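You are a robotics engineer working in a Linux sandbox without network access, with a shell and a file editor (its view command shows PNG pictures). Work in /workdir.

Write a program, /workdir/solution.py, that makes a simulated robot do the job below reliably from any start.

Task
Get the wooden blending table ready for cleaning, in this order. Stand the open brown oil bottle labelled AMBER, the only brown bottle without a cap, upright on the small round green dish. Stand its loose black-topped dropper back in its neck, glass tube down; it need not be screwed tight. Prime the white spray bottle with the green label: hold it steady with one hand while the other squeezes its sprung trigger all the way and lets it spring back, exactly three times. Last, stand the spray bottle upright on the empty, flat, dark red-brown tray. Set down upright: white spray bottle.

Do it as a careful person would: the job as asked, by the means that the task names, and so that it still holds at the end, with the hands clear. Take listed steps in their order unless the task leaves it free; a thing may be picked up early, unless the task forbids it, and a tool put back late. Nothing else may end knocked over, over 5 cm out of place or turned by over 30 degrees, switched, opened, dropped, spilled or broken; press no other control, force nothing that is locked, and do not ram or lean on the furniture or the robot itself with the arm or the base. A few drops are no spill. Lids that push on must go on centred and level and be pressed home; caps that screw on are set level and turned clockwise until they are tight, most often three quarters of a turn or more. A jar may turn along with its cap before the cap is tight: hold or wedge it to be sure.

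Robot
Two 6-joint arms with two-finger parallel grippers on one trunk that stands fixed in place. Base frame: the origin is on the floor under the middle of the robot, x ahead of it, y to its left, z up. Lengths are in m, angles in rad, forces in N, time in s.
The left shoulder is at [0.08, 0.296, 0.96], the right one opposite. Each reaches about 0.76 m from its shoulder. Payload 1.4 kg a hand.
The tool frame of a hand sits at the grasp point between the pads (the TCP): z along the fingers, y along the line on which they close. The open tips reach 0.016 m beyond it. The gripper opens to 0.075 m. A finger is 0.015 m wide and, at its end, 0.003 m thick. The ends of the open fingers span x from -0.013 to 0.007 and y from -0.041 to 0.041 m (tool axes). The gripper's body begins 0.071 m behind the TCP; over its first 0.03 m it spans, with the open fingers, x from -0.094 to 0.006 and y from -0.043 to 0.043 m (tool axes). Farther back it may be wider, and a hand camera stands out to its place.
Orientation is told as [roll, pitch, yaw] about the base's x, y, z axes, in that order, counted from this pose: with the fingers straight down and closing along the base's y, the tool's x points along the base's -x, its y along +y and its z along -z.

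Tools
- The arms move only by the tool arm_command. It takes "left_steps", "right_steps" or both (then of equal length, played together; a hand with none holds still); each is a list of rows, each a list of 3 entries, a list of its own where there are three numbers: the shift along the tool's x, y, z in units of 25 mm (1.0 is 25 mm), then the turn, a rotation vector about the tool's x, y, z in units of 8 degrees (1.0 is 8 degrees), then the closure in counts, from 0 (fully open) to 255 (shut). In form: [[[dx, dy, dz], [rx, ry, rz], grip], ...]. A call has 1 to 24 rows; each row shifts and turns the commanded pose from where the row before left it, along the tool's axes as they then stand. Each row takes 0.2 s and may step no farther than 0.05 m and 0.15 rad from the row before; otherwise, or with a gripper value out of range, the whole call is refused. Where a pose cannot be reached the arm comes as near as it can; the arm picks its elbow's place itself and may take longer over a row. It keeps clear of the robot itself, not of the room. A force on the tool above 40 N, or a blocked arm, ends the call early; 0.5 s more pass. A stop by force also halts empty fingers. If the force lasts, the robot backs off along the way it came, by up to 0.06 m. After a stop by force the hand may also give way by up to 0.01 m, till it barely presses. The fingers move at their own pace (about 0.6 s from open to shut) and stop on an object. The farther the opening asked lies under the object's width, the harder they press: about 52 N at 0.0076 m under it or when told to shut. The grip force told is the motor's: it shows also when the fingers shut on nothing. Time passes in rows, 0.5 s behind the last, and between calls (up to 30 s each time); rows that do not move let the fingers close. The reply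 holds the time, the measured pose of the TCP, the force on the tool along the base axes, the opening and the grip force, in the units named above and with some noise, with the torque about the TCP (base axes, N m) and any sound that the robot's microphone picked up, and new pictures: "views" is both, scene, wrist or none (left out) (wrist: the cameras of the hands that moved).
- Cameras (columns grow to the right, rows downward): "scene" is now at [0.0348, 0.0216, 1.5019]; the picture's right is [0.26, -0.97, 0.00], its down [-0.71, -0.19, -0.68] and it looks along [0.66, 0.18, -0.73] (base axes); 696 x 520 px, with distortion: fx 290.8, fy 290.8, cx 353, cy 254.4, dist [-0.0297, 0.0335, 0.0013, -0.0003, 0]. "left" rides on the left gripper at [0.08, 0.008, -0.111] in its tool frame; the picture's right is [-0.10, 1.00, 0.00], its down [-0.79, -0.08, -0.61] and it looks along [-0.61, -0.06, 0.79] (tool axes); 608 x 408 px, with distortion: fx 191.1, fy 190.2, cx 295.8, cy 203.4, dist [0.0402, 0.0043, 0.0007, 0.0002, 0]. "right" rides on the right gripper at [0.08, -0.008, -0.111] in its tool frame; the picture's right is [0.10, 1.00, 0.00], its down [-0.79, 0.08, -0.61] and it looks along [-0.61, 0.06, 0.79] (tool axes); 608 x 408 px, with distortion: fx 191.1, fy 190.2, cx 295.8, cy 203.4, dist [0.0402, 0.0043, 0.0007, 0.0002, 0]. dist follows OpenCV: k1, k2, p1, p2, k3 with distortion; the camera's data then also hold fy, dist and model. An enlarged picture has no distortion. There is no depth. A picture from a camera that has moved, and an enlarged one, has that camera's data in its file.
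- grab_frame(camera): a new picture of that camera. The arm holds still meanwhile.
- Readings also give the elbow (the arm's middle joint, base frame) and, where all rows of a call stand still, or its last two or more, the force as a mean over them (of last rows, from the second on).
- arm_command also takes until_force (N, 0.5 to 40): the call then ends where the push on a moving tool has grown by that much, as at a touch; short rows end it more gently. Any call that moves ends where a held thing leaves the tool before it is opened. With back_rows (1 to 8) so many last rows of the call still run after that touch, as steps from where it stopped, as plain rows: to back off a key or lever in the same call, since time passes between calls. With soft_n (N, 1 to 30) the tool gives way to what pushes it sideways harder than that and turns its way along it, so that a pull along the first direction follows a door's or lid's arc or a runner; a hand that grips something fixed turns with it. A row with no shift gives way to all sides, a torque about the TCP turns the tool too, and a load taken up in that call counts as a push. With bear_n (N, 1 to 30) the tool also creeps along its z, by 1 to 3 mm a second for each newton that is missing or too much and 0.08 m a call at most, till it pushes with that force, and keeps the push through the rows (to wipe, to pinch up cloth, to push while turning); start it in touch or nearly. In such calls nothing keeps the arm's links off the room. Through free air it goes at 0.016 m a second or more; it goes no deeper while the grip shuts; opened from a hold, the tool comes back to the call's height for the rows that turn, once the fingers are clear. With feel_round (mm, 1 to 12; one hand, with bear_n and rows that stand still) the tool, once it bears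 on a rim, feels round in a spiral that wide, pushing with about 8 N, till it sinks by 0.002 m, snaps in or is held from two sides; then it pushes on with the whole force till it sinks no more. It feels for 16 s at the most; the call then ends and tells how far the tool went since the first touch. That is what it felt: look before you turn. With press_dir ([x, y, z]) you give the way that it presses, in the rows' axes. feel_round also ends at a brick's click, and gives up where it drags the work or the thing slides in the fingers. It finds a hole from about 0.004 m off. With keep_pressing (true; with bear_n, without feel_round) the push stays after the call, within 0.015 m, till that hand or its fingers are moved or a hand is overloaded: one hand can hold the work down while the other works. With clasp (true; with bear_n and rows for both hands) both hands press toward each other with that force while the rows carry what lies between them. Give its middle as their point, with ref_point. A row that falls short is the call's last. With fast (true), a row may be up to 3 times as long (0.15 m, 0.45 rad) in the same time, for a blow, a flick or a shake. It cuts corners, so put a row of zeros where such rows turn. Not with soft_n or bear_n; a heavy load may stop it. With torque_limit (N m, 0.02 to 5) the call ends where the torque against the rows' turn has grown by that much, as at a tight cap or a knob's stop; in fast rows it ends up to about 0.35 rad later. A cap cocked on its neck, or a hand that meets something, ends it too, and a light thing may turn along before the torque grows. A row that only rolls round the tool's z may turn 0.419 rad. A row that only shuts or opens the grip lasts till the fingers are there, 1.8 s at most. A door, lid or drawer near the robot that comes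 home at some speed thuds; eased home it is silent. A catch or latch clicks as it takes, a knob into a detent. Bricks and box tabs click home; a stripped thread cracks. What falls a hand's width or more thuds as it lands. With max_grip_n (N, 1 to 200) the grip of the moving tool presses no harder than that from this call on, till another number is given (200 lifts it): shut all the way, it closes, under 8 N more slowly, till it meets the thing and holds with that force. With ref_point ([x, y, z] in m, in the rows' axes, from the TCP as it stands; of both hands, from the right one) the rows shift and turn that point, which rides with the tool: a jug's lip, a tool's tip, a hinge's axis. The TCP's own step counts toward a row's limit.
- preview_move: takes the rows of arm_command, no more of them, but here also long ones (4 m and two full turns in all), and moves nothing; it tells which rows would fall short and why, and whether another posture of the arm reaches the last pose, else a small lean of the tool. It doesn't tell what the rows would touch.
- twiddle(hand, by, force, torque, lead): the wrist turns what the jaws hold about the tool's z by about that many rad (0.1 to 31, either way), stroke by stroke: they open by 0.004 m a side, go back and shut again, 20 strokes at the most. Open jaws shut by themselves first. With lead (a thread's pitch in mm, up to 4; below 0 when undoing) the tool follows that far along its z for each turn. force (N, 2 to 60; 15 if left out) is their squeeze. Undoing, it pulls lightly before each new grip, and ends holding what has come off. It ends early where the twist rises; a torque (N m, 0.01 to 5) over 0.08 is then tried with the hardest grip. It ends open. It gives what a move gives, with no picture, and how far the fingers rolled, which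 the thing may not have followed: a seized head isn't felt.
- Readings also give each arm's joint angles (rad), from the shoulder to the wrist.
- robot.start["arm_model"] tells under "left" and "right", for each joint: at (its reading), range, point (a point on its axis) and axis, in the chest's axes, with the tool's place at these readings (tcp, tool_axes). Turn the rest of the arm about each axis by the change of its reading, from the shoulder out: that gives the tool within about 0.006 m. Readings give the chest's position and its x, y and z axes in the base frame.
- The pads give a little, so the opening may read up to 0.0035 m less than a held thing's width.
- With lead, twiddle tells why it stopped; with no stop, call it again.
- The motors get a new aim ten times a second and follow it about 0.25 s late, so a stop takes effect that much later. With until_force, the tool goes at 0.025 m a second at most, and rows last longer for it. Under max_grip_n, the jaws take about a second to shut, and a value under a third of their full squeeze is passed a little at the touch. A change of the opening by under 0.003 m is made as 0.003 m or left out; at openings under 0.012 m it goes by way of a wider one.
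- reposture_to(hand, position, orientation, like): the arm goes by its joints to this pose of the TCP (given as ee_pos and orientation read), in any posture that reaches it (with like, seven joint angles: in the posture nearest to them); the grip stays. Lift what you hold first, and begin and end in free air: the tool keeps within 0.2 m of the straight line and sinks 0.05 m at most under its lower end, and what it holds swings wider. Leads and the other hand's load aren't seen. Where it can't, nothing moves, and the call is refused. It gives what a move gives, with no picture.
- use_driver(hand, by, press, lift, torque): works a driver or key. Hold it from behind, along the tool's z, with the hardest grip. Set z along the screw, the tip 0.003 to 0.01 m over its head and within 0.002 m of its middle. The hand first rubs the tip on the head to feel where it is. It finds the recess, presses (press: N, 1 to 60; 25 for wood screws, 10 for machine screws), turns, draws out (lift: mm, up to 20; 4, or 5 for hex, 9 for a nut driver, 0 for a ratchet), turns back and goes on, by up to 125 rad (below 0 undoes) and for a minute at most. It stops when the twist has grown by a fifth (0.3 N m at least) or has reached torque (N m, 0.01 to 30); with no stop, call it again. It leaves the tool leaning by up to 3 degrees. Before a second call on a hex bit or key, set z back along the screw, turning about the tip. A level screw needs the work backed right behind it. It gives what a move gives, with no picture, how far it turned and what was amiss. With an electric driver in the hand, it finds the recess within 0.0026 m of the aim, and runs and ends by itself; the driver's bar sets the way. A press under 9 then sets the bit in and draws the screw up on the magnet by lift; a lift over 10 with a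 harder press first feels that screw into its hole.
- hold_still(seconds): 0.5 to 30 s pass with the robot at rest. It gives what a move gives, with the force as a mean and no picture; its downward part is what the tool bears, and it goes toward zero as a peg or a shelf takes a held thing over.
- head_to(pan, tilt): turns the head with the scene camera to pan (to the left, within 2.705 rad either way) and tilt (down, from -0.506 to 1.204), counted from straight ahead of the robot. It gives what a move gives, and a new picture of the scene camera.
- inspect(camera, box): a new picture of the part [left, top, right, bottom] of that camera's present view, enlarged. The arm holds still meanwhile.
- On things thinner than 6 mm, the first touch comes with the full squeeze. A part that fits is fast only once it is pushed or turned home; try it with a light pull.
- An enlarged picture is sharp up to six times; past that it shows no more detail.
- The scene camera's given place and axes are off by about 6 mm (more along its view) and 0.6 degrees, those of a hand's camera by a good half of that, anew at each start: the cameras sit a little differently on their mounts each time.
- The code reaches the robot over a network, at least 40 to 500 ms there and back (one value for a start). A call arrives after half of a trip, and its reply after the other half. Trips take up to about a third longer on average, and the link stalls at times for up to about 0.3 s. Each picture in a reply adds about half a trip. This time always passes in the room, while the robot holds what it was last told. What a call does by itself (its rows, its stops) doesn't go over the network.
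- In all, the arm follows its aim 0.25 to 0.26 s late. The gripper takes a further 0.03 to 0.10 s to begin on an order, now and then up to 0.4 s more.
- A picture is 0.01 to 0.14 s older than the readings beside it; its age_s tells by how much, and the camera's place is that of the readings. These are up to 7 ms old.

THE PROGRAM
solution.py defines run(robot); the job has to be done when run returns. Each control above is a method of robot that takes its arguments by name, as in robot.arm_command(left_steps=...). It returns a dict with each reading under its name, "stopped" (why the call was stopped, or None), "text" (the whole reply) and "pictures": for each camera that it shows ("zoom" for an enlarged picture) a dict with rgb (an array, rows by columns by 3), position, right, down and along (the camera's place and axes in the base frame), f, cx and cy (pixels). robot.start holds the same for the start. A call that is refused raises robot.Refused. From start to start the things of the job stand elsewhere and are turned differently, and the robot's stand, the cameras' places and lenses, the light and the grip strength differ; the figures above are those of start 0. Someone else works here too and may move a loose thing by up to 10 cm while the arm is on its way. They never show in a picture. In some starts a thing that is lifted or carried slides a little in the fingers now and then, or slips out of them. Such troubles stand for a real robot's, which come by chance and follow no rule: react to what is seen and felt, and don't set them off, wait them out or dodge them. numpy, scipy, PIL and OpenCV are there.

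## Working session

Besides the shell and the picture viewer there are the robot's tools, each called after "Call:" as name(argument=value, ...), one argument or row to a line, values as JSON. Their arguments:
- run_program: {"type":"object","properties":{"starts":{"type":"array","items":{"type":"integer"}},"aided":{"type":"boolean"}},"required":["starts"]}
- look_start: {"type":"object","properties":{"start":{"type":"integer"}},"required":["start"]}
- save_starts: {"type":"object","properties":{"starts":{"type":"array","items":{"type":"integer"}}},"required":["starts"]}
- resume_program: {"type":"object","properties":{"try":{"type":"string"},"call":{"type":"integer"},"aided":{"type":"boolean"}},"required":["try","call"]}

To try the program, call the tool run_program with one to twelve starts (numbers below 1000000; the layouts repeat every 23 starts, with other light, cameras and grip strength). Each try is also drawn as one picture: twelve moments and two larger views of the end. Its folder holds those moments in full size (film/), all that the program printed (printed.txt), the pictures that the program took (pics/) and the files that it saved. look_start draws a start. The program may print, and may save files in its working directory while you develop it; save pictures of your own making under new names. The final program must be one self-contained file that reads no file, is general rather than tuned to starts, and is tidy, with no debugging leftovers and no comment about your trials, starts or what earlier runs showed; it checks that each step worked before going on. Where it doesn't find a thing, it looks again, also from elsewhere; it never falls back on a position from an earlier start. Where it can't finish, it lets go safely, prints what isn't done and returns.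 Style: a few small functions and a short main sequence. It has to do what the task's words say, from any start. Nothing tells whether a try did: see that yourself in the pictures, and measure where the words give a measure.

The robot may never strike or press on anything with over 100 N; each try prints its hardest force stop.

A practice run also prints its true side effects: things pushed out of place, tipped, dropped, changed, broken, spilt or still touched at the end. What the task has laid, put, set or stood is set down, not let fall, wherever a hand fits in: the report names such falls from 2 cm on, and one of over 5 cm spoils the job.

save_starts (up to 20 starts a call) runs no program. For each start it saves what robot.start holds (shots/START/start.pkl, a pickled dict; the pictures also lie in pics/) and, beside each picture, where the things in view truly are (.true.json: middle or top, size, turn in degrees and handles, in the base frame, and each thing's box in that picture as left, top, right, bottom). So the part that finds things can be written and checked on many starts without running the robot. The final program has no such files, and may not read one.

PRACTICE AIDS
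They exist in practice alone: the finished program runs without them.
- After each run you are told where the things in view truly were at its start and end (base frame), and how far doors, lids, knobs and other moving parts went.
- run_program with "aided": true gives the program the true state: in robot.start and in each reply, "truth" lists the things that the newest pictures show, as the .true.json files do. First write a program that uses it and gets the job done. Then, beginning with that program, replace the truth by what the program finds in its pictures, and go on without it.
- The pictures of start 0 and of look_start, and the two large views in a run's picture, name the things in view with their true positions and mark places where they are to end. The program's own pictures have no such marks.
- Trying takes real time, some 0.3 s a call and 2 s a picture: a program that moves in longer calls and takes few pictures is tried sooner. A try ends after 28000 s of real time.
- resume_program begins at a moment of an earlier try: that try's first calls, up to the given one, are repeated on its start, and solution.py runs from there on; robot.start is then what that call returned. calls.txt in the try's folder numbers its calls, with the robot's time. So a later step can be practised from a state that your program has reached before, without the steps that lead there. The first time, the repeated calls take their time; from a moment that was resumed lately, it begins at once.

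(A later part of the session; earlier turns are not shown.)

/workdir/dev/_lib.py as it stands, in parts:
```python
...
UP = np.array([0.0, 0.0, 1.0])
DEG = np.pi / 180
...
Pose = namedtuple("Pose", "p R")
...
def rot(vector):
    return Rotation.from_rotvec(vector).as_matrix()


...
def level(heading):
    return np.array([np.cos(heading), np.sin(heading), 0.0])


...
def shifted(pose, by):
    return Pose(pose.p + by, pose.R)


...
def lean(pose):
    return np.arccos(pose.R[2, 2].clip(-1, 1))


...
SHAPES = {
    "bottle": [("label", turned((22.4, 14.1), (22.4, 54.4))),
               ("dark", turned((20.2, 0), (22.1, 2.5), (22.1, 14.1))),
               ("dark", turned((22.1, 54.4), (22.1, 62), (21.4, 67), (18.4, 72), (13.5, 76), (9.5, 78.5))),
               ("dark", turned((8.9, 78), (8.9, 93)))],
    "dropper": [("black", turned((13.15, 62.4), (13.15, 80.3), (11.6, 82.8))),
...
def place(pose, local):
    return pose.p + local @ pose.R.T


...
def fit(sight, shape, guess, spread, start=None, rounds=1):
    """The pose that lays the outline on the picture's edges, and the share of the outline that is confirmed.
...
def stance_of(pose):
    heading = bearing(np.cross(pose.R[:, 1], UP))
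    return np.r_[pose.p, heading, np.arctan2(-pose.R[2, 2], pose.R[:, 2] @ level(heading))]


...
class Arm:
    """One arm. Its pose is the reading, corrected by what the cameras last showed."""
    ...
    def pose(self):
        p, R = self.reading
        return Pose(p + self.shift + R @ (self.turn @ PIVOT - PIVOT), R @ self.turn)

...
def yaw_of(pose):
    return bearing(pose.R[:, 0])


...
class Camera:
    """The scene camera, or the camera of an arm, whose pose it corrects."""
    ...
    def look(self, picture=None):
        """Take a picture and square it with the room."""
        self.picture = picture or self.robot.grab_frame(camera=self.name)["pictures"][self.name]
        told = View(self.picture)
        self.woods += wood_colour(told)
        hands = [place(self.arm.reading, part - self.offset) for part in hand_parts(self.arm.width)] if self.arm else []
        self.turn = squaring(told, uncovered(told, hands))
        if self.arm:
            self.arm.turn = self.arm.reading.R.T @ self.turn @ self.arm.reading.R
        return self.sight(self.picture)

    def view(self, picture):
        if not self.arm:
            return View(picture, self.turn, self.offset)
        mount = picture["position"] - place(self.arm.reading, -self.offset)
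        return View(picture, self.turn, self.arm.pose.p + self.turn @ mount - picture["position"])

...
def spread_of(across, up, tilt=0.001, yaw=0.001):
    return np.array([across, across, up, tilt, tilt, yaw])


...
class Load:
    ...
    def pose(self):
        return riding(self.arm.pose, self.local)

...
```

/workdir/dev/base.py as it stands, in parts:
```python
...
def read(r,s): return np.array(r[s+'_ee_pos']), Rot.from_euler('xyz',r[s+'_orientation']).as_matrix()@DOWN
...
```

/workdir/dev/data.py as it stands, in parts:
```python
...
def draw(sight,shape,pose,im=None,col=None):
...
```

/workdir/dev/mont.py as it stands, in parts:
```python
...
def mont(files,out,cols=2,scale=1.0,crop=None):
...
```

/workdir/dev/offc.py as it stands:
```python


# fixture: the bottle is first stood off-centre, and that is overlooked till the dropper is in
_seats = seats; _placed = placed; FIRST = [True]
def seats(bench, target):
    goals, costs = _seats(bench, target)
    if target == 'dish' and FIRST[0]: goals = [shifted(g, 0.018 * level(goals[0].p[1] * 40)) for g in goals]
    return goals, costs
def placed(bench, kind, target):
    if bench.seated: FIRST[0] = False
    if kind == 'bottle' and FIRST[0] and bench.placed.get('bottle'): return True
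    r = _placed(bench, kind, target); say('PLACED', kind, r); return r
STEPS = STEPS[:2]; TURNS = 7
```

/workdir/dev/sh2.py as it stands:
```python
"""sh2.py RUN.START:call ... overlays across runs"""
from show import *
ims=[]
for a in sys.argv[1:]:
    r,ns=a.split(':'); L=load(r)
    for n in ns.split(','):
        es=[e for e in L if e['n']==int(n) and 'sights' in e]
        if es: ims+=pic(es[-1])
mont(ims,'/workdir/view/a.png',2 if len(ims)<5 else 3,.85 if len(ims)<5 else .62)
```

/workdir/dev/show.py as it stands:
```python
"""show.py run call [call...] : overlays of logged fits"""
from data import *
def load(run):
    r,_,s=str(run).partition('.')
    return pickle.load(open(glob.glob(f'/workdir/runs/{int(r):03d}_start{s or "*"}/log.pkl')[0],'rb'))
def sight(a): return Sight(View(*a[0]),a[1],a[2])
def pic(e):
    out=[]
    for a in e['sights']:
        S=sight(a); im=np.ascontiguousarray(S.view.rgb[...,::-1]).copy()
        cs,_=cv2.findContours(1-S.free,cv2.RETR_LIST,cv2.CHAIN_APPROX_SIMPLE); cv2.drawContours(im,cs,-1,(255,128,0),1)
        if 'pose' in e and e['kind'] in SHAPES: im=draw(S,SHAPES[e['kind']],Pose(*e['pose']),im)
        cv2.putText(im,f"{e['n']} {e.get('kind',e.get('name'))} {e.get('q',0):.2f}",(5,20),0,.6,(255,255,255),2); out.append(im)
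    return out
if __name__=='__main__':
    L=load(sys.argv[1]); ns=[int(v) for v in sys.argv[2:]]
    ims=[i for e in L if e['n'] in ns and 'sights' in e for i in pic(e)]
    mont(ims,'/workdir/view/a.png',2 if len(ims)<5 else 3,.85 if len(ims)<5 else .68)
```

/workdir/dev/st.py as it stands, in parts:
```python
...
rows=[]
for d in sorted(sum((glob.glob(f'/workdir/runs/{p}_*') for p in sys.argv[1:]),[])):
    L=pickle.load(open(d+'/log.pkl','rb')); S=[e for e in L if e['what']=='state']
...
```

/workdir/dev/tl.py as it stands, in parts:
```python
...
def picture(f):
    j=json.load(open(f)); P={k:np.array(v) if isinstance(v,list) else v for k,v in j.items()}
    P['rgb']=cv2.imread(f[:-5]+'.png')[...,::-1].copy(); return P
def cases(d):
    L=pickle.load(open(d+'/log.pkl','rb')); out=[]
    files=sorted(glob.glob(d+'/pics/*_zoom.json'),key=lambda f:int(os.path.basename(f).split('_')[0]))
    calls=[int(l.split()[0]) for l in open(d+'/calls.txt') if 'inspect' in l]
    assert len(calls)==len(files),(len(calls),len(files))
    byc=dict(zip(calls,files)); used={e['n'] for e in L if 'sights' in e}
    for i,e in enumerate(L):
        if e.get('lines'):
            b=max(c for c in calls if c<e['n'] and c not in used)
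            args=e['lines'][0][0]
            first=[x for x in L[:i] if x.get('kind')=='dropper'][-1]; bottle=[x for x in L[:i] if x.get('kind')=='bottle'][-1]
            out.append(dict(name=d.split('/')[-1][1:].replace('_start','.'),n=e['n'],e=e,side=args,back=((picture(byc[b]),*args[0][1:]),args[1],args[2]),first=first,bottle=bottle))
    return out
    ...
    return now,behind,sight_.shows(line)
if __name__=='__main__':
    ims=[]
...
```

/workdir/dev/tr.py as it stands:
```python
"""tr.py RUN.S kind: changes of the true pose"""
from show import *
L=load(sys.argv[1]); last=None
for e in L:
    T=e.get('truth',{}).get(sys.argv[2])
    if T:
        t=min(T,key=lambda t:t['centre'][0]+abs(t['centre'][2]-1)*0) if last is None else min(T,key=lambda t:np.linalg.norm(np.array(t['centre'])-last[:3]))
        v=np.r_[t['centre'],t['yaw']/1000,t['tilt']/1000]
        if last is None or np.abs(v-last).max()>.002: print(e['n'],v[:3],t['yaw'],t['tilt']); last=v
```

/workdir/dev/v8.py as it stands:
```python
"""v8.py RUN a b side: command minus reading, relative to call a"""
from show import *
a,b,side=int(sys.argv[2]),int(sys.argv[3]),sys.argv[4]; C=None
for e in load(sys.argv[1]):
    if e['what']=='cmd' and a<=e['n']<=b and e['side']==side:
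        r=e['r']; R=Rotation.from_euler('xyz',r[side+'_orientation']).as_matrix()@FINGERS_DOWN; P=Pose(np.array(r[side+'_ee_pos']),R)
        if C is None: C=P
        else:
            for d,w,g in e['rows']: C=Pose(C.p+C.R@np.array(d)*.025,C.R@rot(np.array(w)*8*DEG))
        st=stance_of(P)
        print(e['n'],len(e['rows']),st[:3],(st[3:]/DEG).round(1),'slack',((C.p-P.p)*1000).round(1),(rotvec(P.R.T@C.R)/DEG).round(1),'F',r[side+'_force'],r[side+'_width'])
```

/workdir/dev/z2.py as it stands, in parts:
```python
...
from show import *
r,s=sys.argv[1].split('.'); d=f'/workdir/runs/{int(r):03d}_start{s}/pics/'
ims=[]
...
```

Call:
run_program(
  starts=[1673,773,1,2],
  aided=true,
)

```text
start 1673: the program ran to its end; ended at 321 s after 264 calls; force stops 0; side effects: spray tipped; oil musk was pushed out of place; picture: runs/041_start1673/film.png
truly, at the start (base frame, m): dropper bottle middle [0.651, -0.124, 0.977], turned -169.0 degrees; card dish middle [0.434, -0.123, 0.935], turned -30.0 degrees; dropper cap middle [0.57, 0.1, 0.985], turned -90.0 degrees; trigger bottle of glass cleaner middle [0.559, -0.191, 1.065], turned 77.0 degrees; spray bottle trigger middle [0.551, -0.227, 1.155], turned to -0.0 degrees (shut 0.0, open 20.0); card tray middle [0.542, -0.374, 0.936], turned 129.0 degrees; dropper bottle middle [0.677, 0.301, 0.977], turned -126.0 degrees; dropper bottle middle [0.681, 0.355, 0.977], turned 167.0 degrees; dropper cap middle [0.677, 0.301, 1.004], turned -126.0 degrees; dropper cap middle [0.681, 0.355, 1.004], turned 167.0 degrees; dropper bottle middle [0.725, 0.395, 0.977], turned -73.0 degrees; dropper bottle middle [0.718, 0.159, 0.977], turned 72.0 degrees; dropper cap middle [0.725, 0.395, 1.004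], turned -73.0 degrees
truly, at the end (base frame, m): dropper bottle middle [0.793, -0.094, 0.977], turned -114.0 degrees; card dish middle [0.434, -0.123, 0.935], turned -30.0 degrees; dropper cap middle [0.57, 0.1, 0.985], turned -90.0 degrees; trigger bottle of glass cleaner middle [0.631, -0.146, 0.957], turned 67.0 degrees; spray bottle trigger middle [0.7, -0.215, 0.955], turned to -0.0 degrees (shut 0.0, open 20.0); card tray middle [0.542, -0.374, 0.936], turned 129.0 degrees
truly, parts that move: spray bottle trigger turns from 0 (shut) to 20 (open) degrees: -0 at the start, -0 to -0 on the way, -0 at the end
the right hand has lost its hold
the spray is not to be seen
the spray is not to be seen
the spray is not to be seen
the spray is not to be seen
the spray is not to be seen
the spray is not to be seen
Not done: stand the bottle on the dish; stand the dropper in the neck

start 773: the program ran to its end; ended at 414 s after 610 calls; force stops 0; side effects: none; picture: runs/041_start773/film.png
truly, at the start (base frame, m): dropper bottle middle [0.679, 0.155, 0.977], turned 9.0 degrees; card dish middle [0.5, 0.196, 0.935], turned -73.0 degrees; dropper cap middle [0.57, 0.3, 0.985], turned -90.0 degrees; trigger bottle of glass cleaner middle [0.522, 0.052, 1.065], turned -63.0 degrees; spray bottle trigger middle [0.505, 0.085, 1.155], turned to -0.0 degrees (shut 0.0, open 20.0); card tray middle [0.468, -0.155, 0.936], turned -30.0 degrees; dropper bottle middle [0.712, 0.257, 0.977], turned -43.0 degrees; dropper bottle middle [0.718, 0.306, 0.977], turned -133.0 degrees; dropper bottle middle [0.718, 0.359, 0.977], turned 72.0 degrees; dropper cap middle [0.712, 0.257, 1.004], turned -43.0 degrees; dropper bottle middle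 [0.677, 0.501, 0.977], turned -126.0 degrees; dropper cap middle [0.718, 0.306, 1.004], turned -133.0 degrees; dropper cap middle [0.718, 0.359, 1.004], turned 72.0 degrees; blotter stand middle [0.74, -0.25, 0.95], turned -90.0 degrees; dropper cap middle [0.677, 0.501, 1.004], turned -126.0 degrees
truly, at the end (base frame, m): dropper bottle middle [0.503, 0.206, 0.983], turned 13.0 degrees; card dish middle [0.5, 0.196, 0.935], turned -73.0 degrees; dropper cap middle [0.473, 0.293, 0.944], turned -97.0 degrees; trigger bottle of glass cleaner middle [0.595, -0.215, 1.065], turned -89.0 degrees; spray bottle trigger middle [0.595, -0.179, 1.155], turned to -0.0 degrees (shut 0.0, open 20.0); card tray middle [0.468, -0.155, 0.936], turned -30.0 degrees
truly, parts that move: spray bottle trigger turns from 0 (shut) to 20 (open) degrees: -0 at the start, -0 to -0 on the way, -0 at the end; balance power switch turns from -10 (shut) to 10 (open) degrees: -10 at the start, -10 to -10 on the way, -10 at the end
the bottle is not to be seen
the bottle is not to be seen
the tube missed the neck
the tube missed the neck
the bottle is not to be seen
Not done: stand the bottle on the dish; stand the dropper in the neck

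start 1: the program ran to its end; ended at 501 s after 468 calls; force stops 0; side effects: none; picture: runs/041_start1/film.png
truly, at the start (base frame, m): dropper bottle middle [0.639, 0.292, 0.977], turned 92.0 degrees; card dish middle [0.507, 0.285, 0.935], turned 94.0 degrees; dropper cap middle [0.57, 0.4, 0.985], turned -90.0 degrees; trigger bottle of glass cleaner middle [0.588, 0.124, 1.065], turned -8.0 degrees; spray bottle trigger middle [0.551, 0.13, 1.155], turned to -0.0 degrees (shut 0.0, open 20.0); card tray middle [0.56, -0.098, 0.936], turned 35.0 degrees; dropper bottle middle [0.712, 0.357, 0.977], turned -43.0 degrees; dropper cap middle [0.712, 0.357, 1.004], turned -43.0 degrees; dropper bottle middle [0.718, 0.406, 0.977], turned -133.0 degrees; dropper cap middle [0.718, 0.406, 1.004], turned -133.0 degrees; dropper bottle middle [0.718, 0.459, 0.977], turned 72.0 degrees
truly, at the end (base frame, m): dropper bottle middle [0.511, 0.274, 0.983], turned 78.0 degrees; card dish middle [0.507, 0.285, 0.935], turned 94.0 degrees; dropper cap middle [0.637, 0.45, 0.943], turned -90.0 degrees; trigger bottle of glass cleaner middle [0.599, -0.241, 1.065], turned -102.0 degrees; spray bottle trigger middle [0.607, -0.206, 1.155], turned to -0.0 degrees (shut 0.0, open 20.0); card tray middle [0.56, -0.098, 0.936], turned 35.0 degrees
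truly, parts that move: spray bottle trigger turns from 0 (shut) to 20 (open) degrees: -0 at the start, -0 to -0 on the way, -0 at the end; balance power switch turns from -10 (shut) to 10 (open) degrees: -10 at the start, -10 to -10 on the way, -10 at the end; balance tare button slides from 0 (shut) to 3 (open) mm: -0 at the start, -0 to -0 on the way, -0 at the end
the bottle is not to be seen
the tube missed the neck
there is no way to reach and carry the thing
Not done: stand the dropper in the neck

start 2: the program ran to its end; ended at 325 s after 384 calls; force stops 0; side effects: none; picture: runs/041_start2/film.png
truly, at the start (base frame, m): dropper bottle middle [0.593, 0.134, 0.977], turned 99.0 degrees; card dish middle [0.44, 0.108, 0.935], turned 85.0 degrees; dropper cap middle [0.57, 0.3, 0.985], turned -90.0 degrees; trigger bottle of glass cleaner middle [0.465, 0.011, 1.065], turned -11.0 degrees; spray bottle trigger middle [0.429, 0.018, 1.155], turned to -0.0 degrees (shut 0.0, open 20.0); card tray middle [0.621, -0.106, 0.936], turned 91.0 degrees; dropper bottle middle [0.712, 0.257, 0.977], turned -43.0 degrees; dropper bottle middle [0.718, 0.306, 0.977], turned -133.0 degrees; dropper bottle middle [0.718, 0.359, 0.977], turned 72.0 degrees; dropper bottle middle [0.677, 0.501, 0.977], turned -126.0 degrees; dropper cap middle [0.712, 0.257, 1.004], turned -43.0 degrees; dropper cap middle [0.718, 0.306, 1.004], turned -133.0 degrees; dropper cap middle [0.718, 0.359, 1.004], turned 72.0 degrees; blotter stand middle [0.74, -0.25, 0.95], turned -90.0 degrees; dropper cap middle [0.677, 0.501, 1.004], turned -126.0 degrees
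truly, at the end (base frame, m): dropper bottle middle [0.436, 0.096, 0.983], turned 38.0 degrees; card dish middle [0.44, 0.108, 0.935], turned 85.0 degrees; dropper cap middle [0.57, 0.3, 0.985], turned -90.0 degrees; trigger bottle of glass cleaner middle [0.451, -0.239, 1.065], turned -59.0 degrees; spray bottle trigger middle [0.432, -0.207, 1.155], turned to -0.0 degrees (shut 0.0, open 20.0); card tray middle [0.621, -0.106, 0.936], turned 91.0 degrees
truly, parts that move: spray bottle trigger turns from 0 (shut) to 20 (open) degrees: -0 at the start, -0 to -0 on the way, -0 at the end
the bottle is not to be seen
the bottle is not to be seen
the bottle is not to be seen
the bottle is not to be seen
the bottle is not to be seen
Not done: stand the dropper in the neck
```

```bash
cd /workdir && awk '/PLAN spray/{p=1} p' runs/041_start1673/log.txt | cut -c1-160 | head -50
```

```text
#20 t17 PLAN spray -> None right z0.187 p0 h-12->60 [ 0.564 -0.197] [0.46 0.24]
#23 t28   locate spray q0.82 -guess [ 0.2  0.1 -0.1] -true [ 4.6 -5.6 -0.6] lean 0.1/0 yaw -102/-103
#25 t28   locate spray q0.55 -guess [-5.1  6.3 -3.6] -true [-0.6  0.7 -4.1] lean 0.1/0 yaw -102/-103
#25 t28 HAND right shift [ 5.1 -6.3  3.6] turn [ 0.5 -0.4 -1.2]
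#29 t32   locate spray q0.49 -guess [1.1 0.8 2.4] -true [ 5.5 -4.8  1.9] lean 0.1/0 yaw -102/-103
#35 t41 shut right 0.0307 44.6 shift [ 3.9 -7.1  1.2] turn [ 0.3 -0.7 -1.4]
#49 t55   locate spray q0.23 -guess [-37.2  20.2  -0. ] -true [-25.7   4.1  25.2] lean 0.5/11 yaw -94/-116
#49 t55   fit spray q0.86 -guess [-33.6  30.5  -5.5] -true [-27.5   4.6  19.3] lean 4.6/11 yaw -114/-116
#56 t64   locate spray q0.44 -guess [-14.9   8.6   0. ] -true [-1.7 -1.8 -9.2] lean 4.5/11 yaw -109/-108
#56 t64   fit spray q0.85 -guess [-36.5  10.1  21.9] -true [-21.1   1.   12.8] lean 3.8/11 yaw -108/-108
#59 t68   locate spray q0.41 -guess [-13.7   6.4   0. ] -true [  0.6  -2.1 -10.2] lean 4.8/11 yaw -98/-99
#59 t68   fit spray q0.77 -guess [-22.7   5.5   7.2] -true [-2.2 -1.9 -3.1] lean 5.3/11 yaw -101/-99
#59 t68 SETBACK the right hand has lost its hold
#68 t87   locate spray q0.17 -guess [ -3.1 -21.6  -0. ] -true [-158.1   16.4  108. ] lean 0.0/91 yaw -49/-113
#69 t87   locate spray q0.14 -guess [-22.6 -12.6  -0. ] -true [-121.6   25.4  108. ] lean 0.0/91 yaw 177/-113
#70 t87   locate dropper q0.69 -guess [-1.6  2.2  0. ] -true [ 2.6 -6.9  0. ] lean 0.0/0
#71 t87   locate bottle q0.08 -guess [-27.7  -1.5  -0. ] -true [-164.3  -40.5   -0.5] lean 0.0/0
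#72 t87   locate bottle q0.56 -guess [-2.2 -1.4  0. ] -true [ -3.2 624.6  -0.5] lean 0.0/0
#73 t87   locate bottle q0.54 -guess [-0.2 -2.6  0. ] -true [-77.2 143.4  -0.5] lean 0.0/0
#74 t87   locate bottle q0.45 -guess [-9.9 -4.5  0. ] -true [-70.9 245.5  -0.5] lean 0.0/0
#75 t87   locate bottle q0.55 -guess [-2.7  1.1  0. ] -true [-111.7  387.1   -0.5] lean 0.0/0
#76 t87   locate bottle q0.10 -guess [48. 49.  0.] -true [-317.   759.    -0.5] lean 0.0/0
#77 t87   locate bottle q0.02 -guess [0. 0. 0.] -true [-136.6  -38.9   -0.5] lean 0.0/0
#78 t87   locate dish q0.94 -guess [-1.4  2.4  0.1] -true [ 2.3 -5.3  0.2] lean 0.0/0
#79 t87   locate tray q0.76 -guess [-1.6  3.6 -0. ] -true [ 2.2 -4.1 -0. ] lean 0.0/0 yaw 129/-51
#79 t87 SURVEY unseen ['spray', 'bottle'] gone ['spray', 'bottle'] fallen [] edge 0.385 clutter 26
#79 t87 PLACED bottle False
#79 t87 PLACED dropper False
#82 t96   locate spray q0.11 -guess [-40.8 -16.1  -0. ] -true [100.2 533.9 108. ] lean 0.0/91 yaw 23/-113
#83 t96   locate spray q0.11 -guess [-39.1  -8.   -0.1] -true [149.9 550.  107.9] lean 0.0/91 yaw 14/-113
#84 t96   locate spray q0.13 -guess [22.7  8.3  0. ] -true [207.7 702.3 108. ] lean 0.0/91 yaw 32/-113
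#88 t106   locate spray q0.24 -guess [ 17.7 -17.1   0. ] -true [210.7 692.9 108. ] lean 0.0/91 yaw 42/-113
#89 t106   locate spray q0.13 -guess [-24.1 -24.6  -0. ] -true [116.9 537.4 108. ] lean 0.0/91 yaw 5/-113
#90 t106   locate spray q0.07 -guess [-1.4  7.7 -0. ] -true [-84.4  29.7 108. ] lean 0.0/91 yaw -50/-113
#91 t106   locate spray q0.15 -guess [-8.4 34.3 -0. ] -true [212.6 612.3 108. ] lean 0.0/91 yaw 137/-113
#98 t124 SETBACK the spray is not to be seen
#100 t125   locate spray q0.15 -guess [-48.8  -1.9  -0. ] -true [-199.8   36.1  108. ] lean 0.0/91 yaw -177/-113
#101 t125   locate spray q0.14 -guess [-32.5  -8.9  -0. ] -true [-131.5   29.2  108. ] lean 0.0/91 yaw -27/-113
#102 t125   locate spray q0.20 -guess [-47.8  34.9  -0. ] -true [-250.8   56.8  108. ] lean 0.0/91 yaw -15/-113
#103 t125   locate spray q0.14 -guess [-50.7  25.9  -0. ] -true [-121.7   27.9  108. ] lean 0.0/91 yaw -24/-113
#104 t125   locate dropper q0.70 -guess [1.9 1.1 0. ] -true [ 4.5 -5.8  0. ] lean 0.0/0
#105 t125   locate bottle q0.57 -guess [-3.6 -2.8  0. ] -true [ -0.6 627.2  -0.5] lean 0.0/0
#106 t125   locate bottle q0.46 -guess [-7.4 -6.8  0. ] -true [-68.4 247.2  -0.5] lean 0.0/0
#107 t125   locate bottle q0.55 -guess [-1.9 -1.2  0. ] -true [-74.9 144.8  -0.5] lean 0.0/0
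#108 t125   locate bottle q0.56 -guess [-4.4  2.9  0. ] -true [-109.4  388.9   -0.5] lean 0.0/0
#109 t125   locate bottle q0.21 -guess [-41.3 -41.6  -0. ] -true [-374.3  676.4   -0.5] lean 0.0/0
#110 t125   locate dish q0.92 -guess [1.6 0.7 0.1] -true [ 3.9 -4.6  0.3] lean 0.0/0
#111 t125   locate tray q0.79 -guess [2.1 0.5 0. ] -true [ 4.3 -3.5 -0. ] lean 0.0/0 yaw 129/-51
#111 t125 SURVEY unseen ['spray', 'bottle'] gone ['spray', 'bottle'] fallen [] edge 0.39 clutter 26
#111 t125 PLACED bottle False
```

```bash
cd /workdir && awk '/PLAN bottle/{p=1} p' runs/041_start2/log.txt | grep -v "spray\|locate tray" | cut -c1-150 | head -48
```

```text
#19 t15 PLAN bottle -> dish left z0.056 p35 h340->280 [0.599 0.133] [0.439 0.091]
#22 t24   locate bottle q0.80 -guess [-0. -0. -0.] -true [ 5.9 -0.8 -0.4] lean 0.0/0
#24 t24   locate bottle q0.73 -guess [ 5.4 -3.5 -5.5] -true [11.3 -4.3 -6. ] lean 0.0/0
#24 t24 HAND left shift [-5.4  3.5  5.5] turn [ 0.7 -2.5 -1.3]
#28 t28   locate bottle q0.59 -guess [1.3 0.1 4.1] -true [ 7.2 -0.7  3.7] lean 0.0/0
#30 t33 shut left 0.0427 15.5 shift [-6.7  3.4  1.4] turn [ 0.6 -3.3 -1. ]
#35 t36   fit bottle q0.73 -guess [-0.4  0.   0.9] -true [ 4.7 -0.2 -0.3] lean 0.6/0
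#38 t41   fit bottle q0.78 -guess [-0.7  0.3  0.7] -true [ 4.   1.4 -1.8] lean 0.4/0
#41 t43   fit bottle q0.70 -guess [-0.6  0.5  0.1] -true [ 4.5  1.4 -1.8] lean 0.5/1
#44 t46   fit bottle q0.64 -guess [-0.1  0.6  0.4] -true [ 4.1  1.9 -1.4] lean 0.9/1
#47 t48   fit bottle q0.58 -guess [-0.2  0.9  0.1] -true [ 3.7  1.9 -2.2] lean 1.4/1
#49 t50   locate dish q0.99 -guess [ 0.3 -0.2  0. ] -true [ 6.3 -0.7  0.1] lean 0.0/0
#51 t50   locate dish q0.84 -guess [-2.   1.7 -3. ] -true [ 4.   1.2 -2.9] lean 0.0/0
#51 t50 HAND left shift [-4.7  1.6  4.5] turn [-1.3 -1.6  1. ]
#52 t50   fit bottle q0.78 -guess [-0.   0.9  0.5] -true [ 6.4 -1.4  0.9] lean 0.8/1
#52 t50 REL est [ -3.7 -11.9  75.8] err [ 0.3 -0.9  0.8]
#56 t53   locate dish q0.68 -guess [-0.6  0.4  0.1] -true [ 5.5 -0.2  0.2] lean 0.0/0
#57 t53   fit bottle q0.67 -guess [-0.1  0.4  0.2] -true [ 6.  -2.   0.9] lean 0.1/0
#57 t53 REL est [ -7.  -17.4  62.8] err [-0.  -1.4  0.8]
#57 t53 lower from [ 0.3 -1.  17.3]
#59 t57 lowered to [ 2.4 -4.2  0. ]
#66 t68   locate dropper q0.76 -guess [ 0.4  0.6 -0. ] -true [ 5.4 -2.4  0. ] lean 0.0/0
#67 t68   locate bottle q0.31 -guess [7.9 7.7 0. ] -true [10.7  2.7 -2.4] lean 0.0/10
#68 t68   locate bottle q0.21 -guess [-13.4  -4.1   0. ] -true [-1.4 -4.1 -6.5] lean 0.0/10
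#69 t68   locate bottle q0.46 -guess [-3.7 -7.4  0. ] -true [252.3 456.6  -6.5] lean 0.0/10
#70 t68   locate bottle q0.53 -guess [-6.5 -0.9 -0. ] -true [397.5  -8.9  -6.5] lean 0.0/10
#71 t68   locate bottle q0.19 -guess [-8.1  6.8  0. ] -true [ 151.9 -145.2   -6.5] lean 0.0/10
#72 t68   locate bottle q0.56 -guess [-39.  -26.2  -0. ] -true [369.  485.8  -6.5] lean 0.0/10
#73 t68   locate bottle q0.20 -guess [-3.1  0.3  0. ] -true [-0.4 -4.7 -6.5] lean 0.0/10
#74 t68   locate fallen bottle q0.44 -guess [-1.   2.1  0. ] -true [ 34.3   6.2 -30.6] lean 0.0/10 yaw 24/-142
#75 t68   locate fallen bottle q0.35 -guess [-24.3  33.3  -0. ] -true [ 291.8 -364.2  -30.6] lean 0.0/10 yaw 90/-142
#76 t68   locate fallen bottle q0.35 -guess [-12.1  -4.2  -0. ] -true [ 291.9 -314.7  -30.6] lean 0.0/10 yaw -90/-142
#77 t68   locate fallen bottle q0.31 -guess [-2.9  5.8  0. ] -true [ -82.8 -311.7  -30.6] lean 0.0/10 yaw 91/-142
#78 t68   locate fallen bottle q0.38 -guess [1.9 6.7 0. ] -true [ 142.2 -154.8  -30.6] lean 0.0/10 yaw 91/-142
#79 t68   locate dish q0.60 -guess [0.3 0.5 0. ] -true [ 6.3 -0.1  0.1] lean 0.0/0
#80 t68 SURVEY unseen ['bottle'] gone ['bottle'] fallen [] edge 0.39 clutter 24
#80 t68 PLACED dropper False
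#80 t68 PLACED dropper False
#86 t86 HAND left shift [-11.9   2.4   3.5] turn [ 1.6 -1.8 -2.9]
#95 t98 shut left 0.0563 41.3 shift [-8.1  1.4  0.7] turn [ 1.5 -2.  -3. ]
#126 t126 lower from [-1.8 -0.8 11.8]
#129 t135 lowered to [-1.7  3.9  0. ]
#137 t148   locate dropper q0.76 -guess [ 2.1  2.  -0. ] -true [ 7.5 -0.3  0. ] lean 0.0/0
#138 t148   locate bottle q0.30 -guess [3.6 4.8 0. ] -true [15.6  4.8 -6.5] lean 0.0/10
#139 t148   locate bottle q0.23 -guess [-7.1 -1.3 -0. ] -true [ 152.9 -145.3   -6.5] lean 0.0/10
#140 t148   locate bottle q0.46 -guess [-5.2 -8.3  0. ] -true [254.8 459.7  -6.5] lean 0.0/10
#141 t148   locate bottle q0.54 -guess [-8.1  0.6 -0. ] -true [399.9  -7.4  -6.5] lean 0.0/10
#142 t148   locate bottle q0.51 -guess [-5.8  0.4 -0. ] -true [250.2 404.4  -6.5] lean 0.0/10
```

```bash
cd /workdir/dev && python tr.py 41.1673 spray | head; python v8.py 41.1673 33 67 right; python sh2.py 41.1673:29,49,56,59
```

```text
4 [ 0.559 -0.191  1.065] 77.0 0
49 [ 0.552 -0.18   1.084] 64.0 11
56 [ 0.537 -0.126  1.111] 72.0 11
59 [ 0.513 -0.073  1.118] 81.0 11
68 [ 0.631 -0.146  0.957] 67.0 91
33 1 [ 0.565 -0.19   1.115] [-11.4   0.6] slack [0. 0. 0.] [0. 0. 0.] F [-3.1, 0.3, 0.6] 0.0561
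34 1 [ 0.565 -0.19   1.113] [-11.4   0.8] slack [-0.7  0.3  0.2] [ 0.1 -0.1  0. ] F [-0.8, -0.8, -0.5] 0.0561
35 1 [ 0.565 -0.191  1.113] [-11.9   0.7] slack [-0.7  1.5  0.2] [-0.4  0.   0.3] F [1.3, 1.3, 2.5] 0.0307
36 2 [ 0.566 -0.191  1.113] [-11.8   1.3] slack [-1.3  1.4 11.7] [-0.3 -0.6  0.4] F [-4.4, -1.2, -4.1] 0.0305
37 2 [ 0.566 -0.19   1.114] [-11.8   2.5] slack [-1.8  0.5 22.2] [-0.3 -2.4  1.1] F [-4.4, -2.0, -5.8] 0.0305
38 2 [ 0.566 -0.191  1.115] [-11.9   2.6] slack [-2.4  0.5 32.2] [-0.4 -4.3  1.9] F [-0.9, -0.1, -5.5] 0.0305
39 2 [ 0.566 -0.191  1.115] [-11.8   2.5] slack [-2.7  0.1 41.8] [-0.3 -6.2  2.6] F [3.2, 1.0, -4.2] 0.0305
40 2 [ 0.565 -0.189  1.116] [-11.2   2.3] slack [-2.8 -2.2 50.7] [ 0.3 -7.8  3.8] F [0.7, -0.4, -5.7] 0.0305
41 2 [ 0.566 -0.191  1.116] [-11.6   2.1] slack [-3.3 -2.2 59.6] [ 0.6 -9.3  5. ] F [-0.1, 0.6, -6.4] 0.0305
42 2 [ 0.565 -0.192  1.116] [-12.1   1.9] slack [-3.5 -1.4 67.9] [  0.4 -10.5   6.6] F [-1.2, -0.9, -5.1] 0.0305
43 2 [ 0.566 -0.192  1.116] [-12.2   1.9] slack [-3.8 -0.4 76.1] [  0.1 -11.7   8.1] F [-1.7, -0.5, -6.8] 0.0305
44 2 [ 0.566 -0.191  1.119] [-12.2   1.4] slack [-4.6  0.1 82. ] [ -0.3 -12.4   8.8] F [-0.3, -0.3, -7.7] 0.0305
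45 4 [ 0.57  -0.189  1.151] [-12.2   0.9] slack [-9.9 -2.2 87.8] [ -0.5 -12.6   9.2] F [-0.3, -0.7, -8.2] 0.0339
46 1 [ 0.57  -0.19   1.153] [-11.9   0.9] slack [-14.3  -3.   92.1] [ -0.6 -12.9   9.1] F [3.4, 1.8, -9.1] 0.0339
47 1 [ 0.566 -0.192  1.16 ] [-11.9   0.6] slack [-14.7  -2.4  89.4] [ -0.7 -12.8   8.8] F [2.8, 1.1, -11.2] 0.0339
50 2 [ 0.566 -0.191  1.167] [-11.9   0.9] slack [-14.6  -2.5  94.6] [ -0.6 -13.1   9.1] F [1.0, 0.1, -10.5] 0.0339
51 3 [ 0.566 -0.192  1.203] [-11.8  -0.3] slack [-15.3  -2.6  84.9] [ -0.5 -12.3   8.6] F [0.0, 0.5, -8.6] 0.0339
52 1 [ 0.566 -0.191  1.198] [-11.8   0.1] slack [-15.5  -2.7  80.5] [ -0.3 -11.9   8.4] F [4.0, 2.1, -4.2] 0.0339
53 1 [ 0.565 -0.191  1.193] [-11.8   0.7] slack [-14.9  -3.   81.3] [ -0.2 -12.1   8.6] F [8.1, 3.0, -2.8] 0.0339
54 5 [ 0.552 -0.135  1.187] [-4.1  0.9] slack [-16.9  -4.5  88.1] [ -1.  -13.    8.7] F [5.4, 1.8, -5.9] 0.0339
57 5 [ 0.529 -0.082  1.194] [5.5 0.3] slack [-17.5  -6.5  88. ] [ -1.  -13.5   7.7] F [2.2, 2.3, -7.2] 0.0339
60 17 [ 0.525 -0.081  1.145] [6.1 8.4] slack [ 1.5  1.4 50. ] [-0.1 -8.2  4.4] F [-4.8, -2.6, -6.5] 0.0339
61 10 [ 0.525 -0.078  1.142] [6.7 8.6] slack [-2.1 -0.8  2. ] [ 0.3 -0.2  0.4] F [0.0, -0.4, 0.8] 0.0337
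62 1 [ 0.524 -0.075  1.142] [7.5 8.7] slack [-1.2 -3.7  2.2] [ 1.  -0.2  0.7] F [-0.6, -0.6, -0.1] 0.0559
63 2 [ 0.521 -0.078  1.119] [6.9 9.7] slack [-5.3 -1.9 10.1] [ 0.4 -1.3  0.9] F [2.6, 2.7, 1.3] 0.0559
64 1 [ 0.521 -0.078  1.119] [6.9 9.7] slack [-5.3 -1.8 10.1] [ 0.4 -1.3  0.9] F [3.3, 2.2, 1.0] 0.0559
65 10 [ 0.427 -0.09   1.125] [6.3 8.7] slack [-4.7 -1.5  3.3] [-0.2 -0.2  0.4] F [2.9, 1.6, 2.2] 0.0559
66 15 [ 0.228 -0.402  1.148] [-31.8  40.1] slack [-4.3  1.1  3.1] [-0.6 -0.5 -0.4] F [0.7, 1.1, -4.4] 0.0559
```

View /workdir/view/a.png

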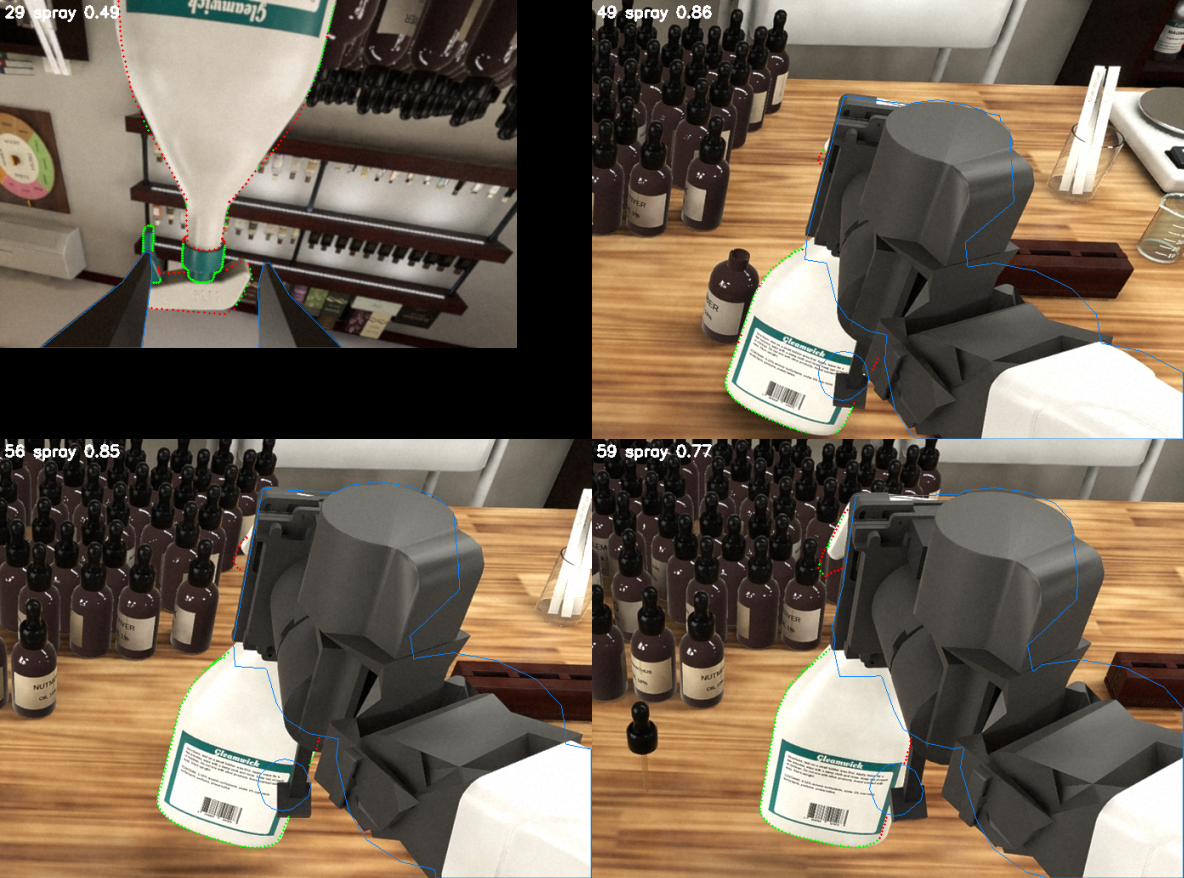

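```bash
cd /workdir/dev && cat > sp1.py <<'E'
"""held-spray cases: the head's zoom, the hand's picture, the truth"""
from tl import *
def spray_cases(d):
    L=pickle.load(open(d+'/log.pkl','rb')); out=[]
    frames=sorted(glob.glob(d+'/pics/*_left.json')+glob.glob(d+'/pics/*_right.json'),key=lambda f:int(os.path.basename(f).split('_')[0]))[2:]
    calls=[int(l.split()[0]) for l in open(d+'/calls.txt') if 'grab_frame' in l]
    assert len(calls)==len(frames),(d,len(calls),len(frames))
    byc=dict(zip(calls,frames)); mounts={m[1]:np.array(m[2].split(),float)/1000 for m in re.finditer(r'MOUNT (\w+) \[(.*)\]',open(d+'/log.txt').read())}
    fits={e['n']:e for e in L if e['what']=='fit' and e.get('kind')=='spray' and e['spread'][3]==.08}
    for n,e in fits.items():
        c=max(k for k in calls if k<n); cmd=[x for x in L if x['what']=='cmd' and x['n']<n][-1]; side=cmd['side']
        st=[x for x in L if x['what']=='state' and x['n']<n][-1]
        out.append(dict(name=d.split('/')[-1][1:].replace('_start','.'),n=n,e=e,frame=byc[c],side=side,r=cmd['r'],mount=mounts[side],state=st,truth=(e['truth'].get('spray') or [None])[0]))
    return out
if __name__=='__main__':
    ims=[]
    for a in sys.argv[1:]:
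        r,ns=a.split(':'); r,s=r.split('.')
        for c in spray_cases(f'/workdir/runs/{int(r):03d}_start{s}'):
            if str(c['n']) in ns.split(','): ims.append(cv2.imread(c['frame'][:-5]+'.png')); print(c['n'],c['truth'])
    mont(ims,'/workdir/view/a.png',2,.95)
E
python sp1.py 41.1673:49,59 40.1673:49,50,48 31.54:357 39.2873:287,329
```

```text
49 {'name': 'trigger bottle of glass cleaner', 'centre': [0.552, -0.18, 1.084], 'size': [0.111, 0.058, 0.27], 'yaw': 64.0, 'tilt': 11, 'foot_top_z': [0.943, 1.225]}
59 {'name': 'trigger bottle of glass cleaner', 'centre': [0.513, -0.073, 1.118], 'size': [0.111, 0.058, 0.27], 'yaw': 81.0, 'tilt': 11, 'foot_top_z': [0.976, 1.259]}
48 {'name': 'trigger bottle of glass cleaner', 'centre': [0.557, -0.192, 1.107], 'size': [0.111, 0.058, 0.27], 'yaw': 78.0, 'tilt': 0, 'foot_top_z': [0.971, 1.242]}
287 None
329 None
```

View /workdir/view/a.png

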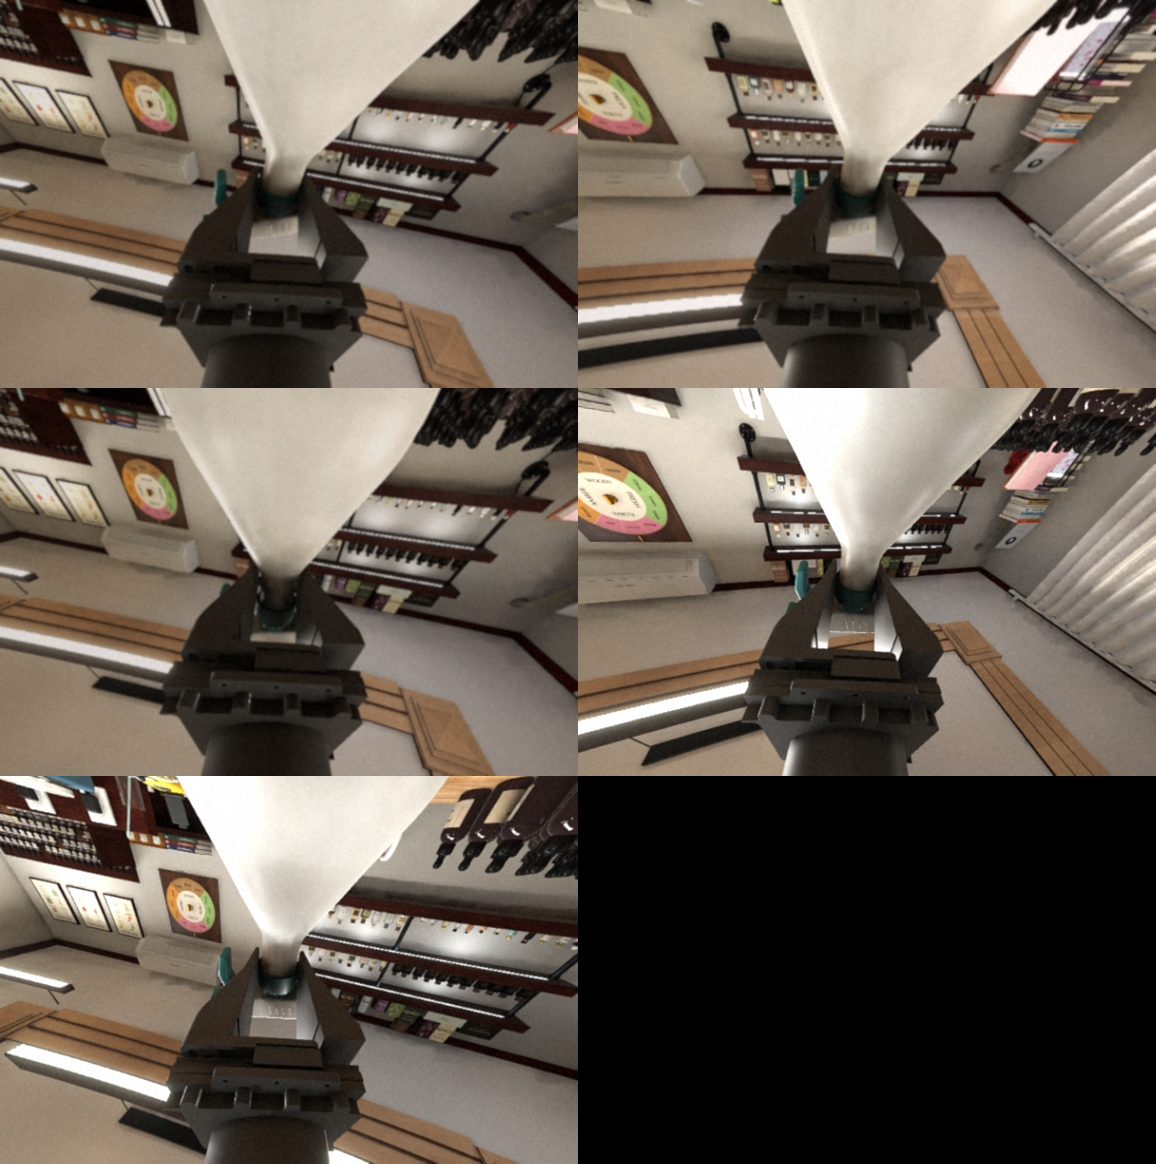

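```bash
cd /workdir/dev && cat > sp2.py <<'E'
from sp1 import *
class FakeRobot: pass
def hand_sight(c):
    P=picture(c['frame']); side=c['side']; rb=FakeRobot(); rb.start=c['r']
    arm=Arm(rb,side); cam=Camera(rb,[arm]); cam.arm,cam.name,cam.offset=arm,side,c['mount']
    cam.woods=[np.array(c['e']['sights'][0][1])]
    return arm,cam.look(P)
if __name__=='__main__':
    out=[]
    for d in sorted(sum((glob.glob(f'/workdir/runs/{p}_*') for p in ('025','026','027','031','032','034','038','039','040','041')),[])):
        try: C=spray_cases(d)
        except Exception as x: print(d,repr(x)[:60]); continue
        for c in C:
            c['e']={k:v for k,v in c['e'].items() if k!='truth'}; c['state']=None
        out+=C
    pickle.dump(out,open('/tmp/sprays.pkl','wb'))
    import collections
    print(len(out))
    for name in dict.fromkeys(c['name'] for c in out):
        cs=[c for c in out if c['name']==name and c['truth']]
        if cs and max(c['truth']['tilt'] for c in cs)>=6:
            print(name,[(c['n'],round(c['r'][c['side']+'_width']*1000),c['truth']['tilt'],round(lean(Pose(*c['e']['pose']))/DEG)) for c in cs if c['truth']['tilt']>=5][:9])
E
time python sp2.py; ls -la /tmp/sprays.pkl
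```

```text
522
32.57 [(166, 30, 5, 4), (169, 30, 5, 5), (172, 30, 5, 5), (277, 54, 14, 14), (286, 55, 14, 14), (289, 55, 12, 12), (293, 55, 12, 11), (309, 55, 5, 6), (321, 55, 5, 5)]
32.58 [(55, 30, 10, 8), (58, 30, 10, 8), (61, 30, 9, 7), (114, 32, 7, 8), (117, 32, 9, 10), (170, 30, 5, 6), (173, 30, 6, 6)]
32.59 [(296, 30, 5, 5), (299, 30, 6, 6)]
32.61 [(85, 56, 5, 5), (88, 56, 6, 6)]
32.64 [(186, 56, 5, 6), (189, 56, 6, 6)]
32.66 [(240, 30, 7, 6), (243, 30, 6, 7), (268, 30, 5, 3)]
32.67 [(346, 30, 5, 4), (349, 30, 6, 8)]
32.68 [(56, 31, 5, 5), (59, 31, 6, 6), (62, 31, 6, 6), (65, 30, 9, 7), (68, 30, 8, 6)]
34.58 [(293, 31, 6, 4), (296, 31, 7, 6)]
38.105134 [(282, 56, 5, 4), (348, 56, 6, 5), (351, 56, 7, 7), (355, 56, 6, 5)]
38.269402 [(356, 31, 6, 5), (364, 31, 8, 7)]
38.597938 [(320, 56, 5, 5), (323, 56, 6, 6)]
38.762206 [(295, 55, 12, 12), (301, 55, 12, 11), (305, 55, 11, 10), (314, 55, 5, 5), (332, 55, 11, 10)]
38.844340 [(237, 56, 6, 6), (240, 56, 6, 5)]
40.1673 [(69, 30, 7, 5), (72, 30, 6, 4)]
41.1673 [(49, 34, 11, 5), (56, 34, 11, 4), (59, 34, 11, 5)]
-rw-r--r-- 1 agent agent 576003545 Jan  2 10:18 /tmp/sprays.pkl
real	0m6.266s
user	0m2.460s
sys	0m3.678s
```

```bash
cd /workdir/dev && sed -i "s/and e\['spread'\]\[3\]==.08}/and e['spread'][3]>.01 and e['spread'][0]==.03}/" sp1.py && python - <<'E'
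import re
s=open('sp2.py').read()
s=s.replace("        out+=C\n","        out+=[c for c in C if c['r'][c['side']+'_width']<.045]\n")
open('sp2.py','w').write(s)
E
python sp2.py | cut -c1-200 | grep -v "^32\|^38\|^34" ; cat > sp3.py <<'E'
from sp2 import *
R=pickle.load(open('/tmp/sprays.pkl','rb'))
def nominal(c,arm):
    g=Pose(*c['e']['guess']); h=stance_of(arm.pose)[3]
    R0=rot(UP*yaw_of(g)); return Pose(arm.pose.p-.005*level(h)-.187*UP,R0)
def hand_fit(S,g,sp=spread_of(.004,.03,.15,.2)):
    tries=[fit(S,SHAPES['spray'],g,sp,shifted(g,-d*UP),3) for d in (0,.022)]
    return max(tries,key=lambda t:t[1])
if __name__=='__main__':
    ims=[]
    for a in sys.argv[1:]:
        name,ns=a.split(':')
        for c in R:
            if c['name']==name and str(c['n']) in ns.split(','):
                arm,S=hand_sight(c); g=nominal(c,arm); p,q=hand_fit(S,g); T=c['truth'] or dict(tilt=-1,yaw=0,centre=[0,0,0])
                print(name,c['n'],'q',round(q,2),'lean',round(lean(p)/DEG,1),T['tilt'],'yaw',round(yaw_of(p)/DEG),T['yaw']%360-180,'z',round((place(p,.135*UP)[2]-T['centre'][2])*1000))
                im=np.ascontiguousarray(S.view.rgb[...,::-1]).copy(); ims.append(draw(S,SHAPES['spray'],p,im)[:280,130:530])
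    mont(ims,'/workdir/view/a.png',3,1)
E
python sp3.py 41.1673:49,56,59 40.1673:48,69 32.58:55,117 32.68:65 39.2873:287
```

```text
540
25.13 [(626, 30, 7, 6), (631, 30, 7, 7), (634, 30, 7, 6), (637, 30, 5, 5)]
25.25 [(293, 31, 5, 5), (296, 31, 6, 6), (301, 31, 5, 5)]
25.28 [(358, 31, 5, 5), (361, 31, 6, 7), (364, 31, 5, 6)]
26.23 [(291, 31, 5, 4), (294, 30, 6, 3), (333, 30, 6, 5)]
26.36 [(280, 31, 5, 4), (283, 31, 6, 6), (286, 31, 5, 6)]
26.48 [(300, 31, 6, 5), (312, 31, 5, 5), (316, 31, 5, 5)]
27.35 [(232, 30, 8, 6), (235, 30, 10, 10), (239, 30, 7, 7)]
31.45 [(58, 35, 5, 4), (61, 35, 6, 5), (64, 35, 5, 5), (254, 36, 6, 3), (257, 36, 6, 5), (361, 31, 5, 5), (364, 31, 8, 7), (368, 31, 7, 7)]
31.51 [(286, 31, 5, 5), (289, 31, 6, 6)]
31.54 [(248, 34, 10, 4), (255, 33, 9, 6), (258, 33, 6, 5), (265, 32, 7, 6), (357, 35, 14, 5), (364, 32, 14, 6), (368, 32, 15, 6), (375, 32, 8, 6), (382, 32, 9, 5)]
40.1673 [(69, 30, 7, 5), (72, 30, 6, 4)]
41.1673 [(49, 34, 11, 5), (56, 34, 11, 4), (59, 34, 11, 5)]
41.1673 49 q 0.46 lean 8.6 11 yaw -112 -116.0 z -2
41.1673 56 q 0.43 lean 7.9 11 yaw -105 -108.0 z -3
41.1673 59 q 0.49 lean 8.5 11 yaw -97 -99.0 z -4
40.1673 48 q 0.46 lean 2.4 0 yaw -101 -102.0 z -6
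40.1673 69 q 0.46 lean 7.9 7 yaw -39 -42.0 z 3
32.58 55 q 0.39 lean 5.7 10 yaw 73 69.0 z -2
32.58 117 q 0.43 lean 6.9 9 yaw 44 43.0 z -3
32.68 65 q 0.5 lean 6.5 9 yaw -25 -26.0 z -4
39.2873 287 q 0.62 lean 4.1 -1 yaw -74 -180 z 1086
```

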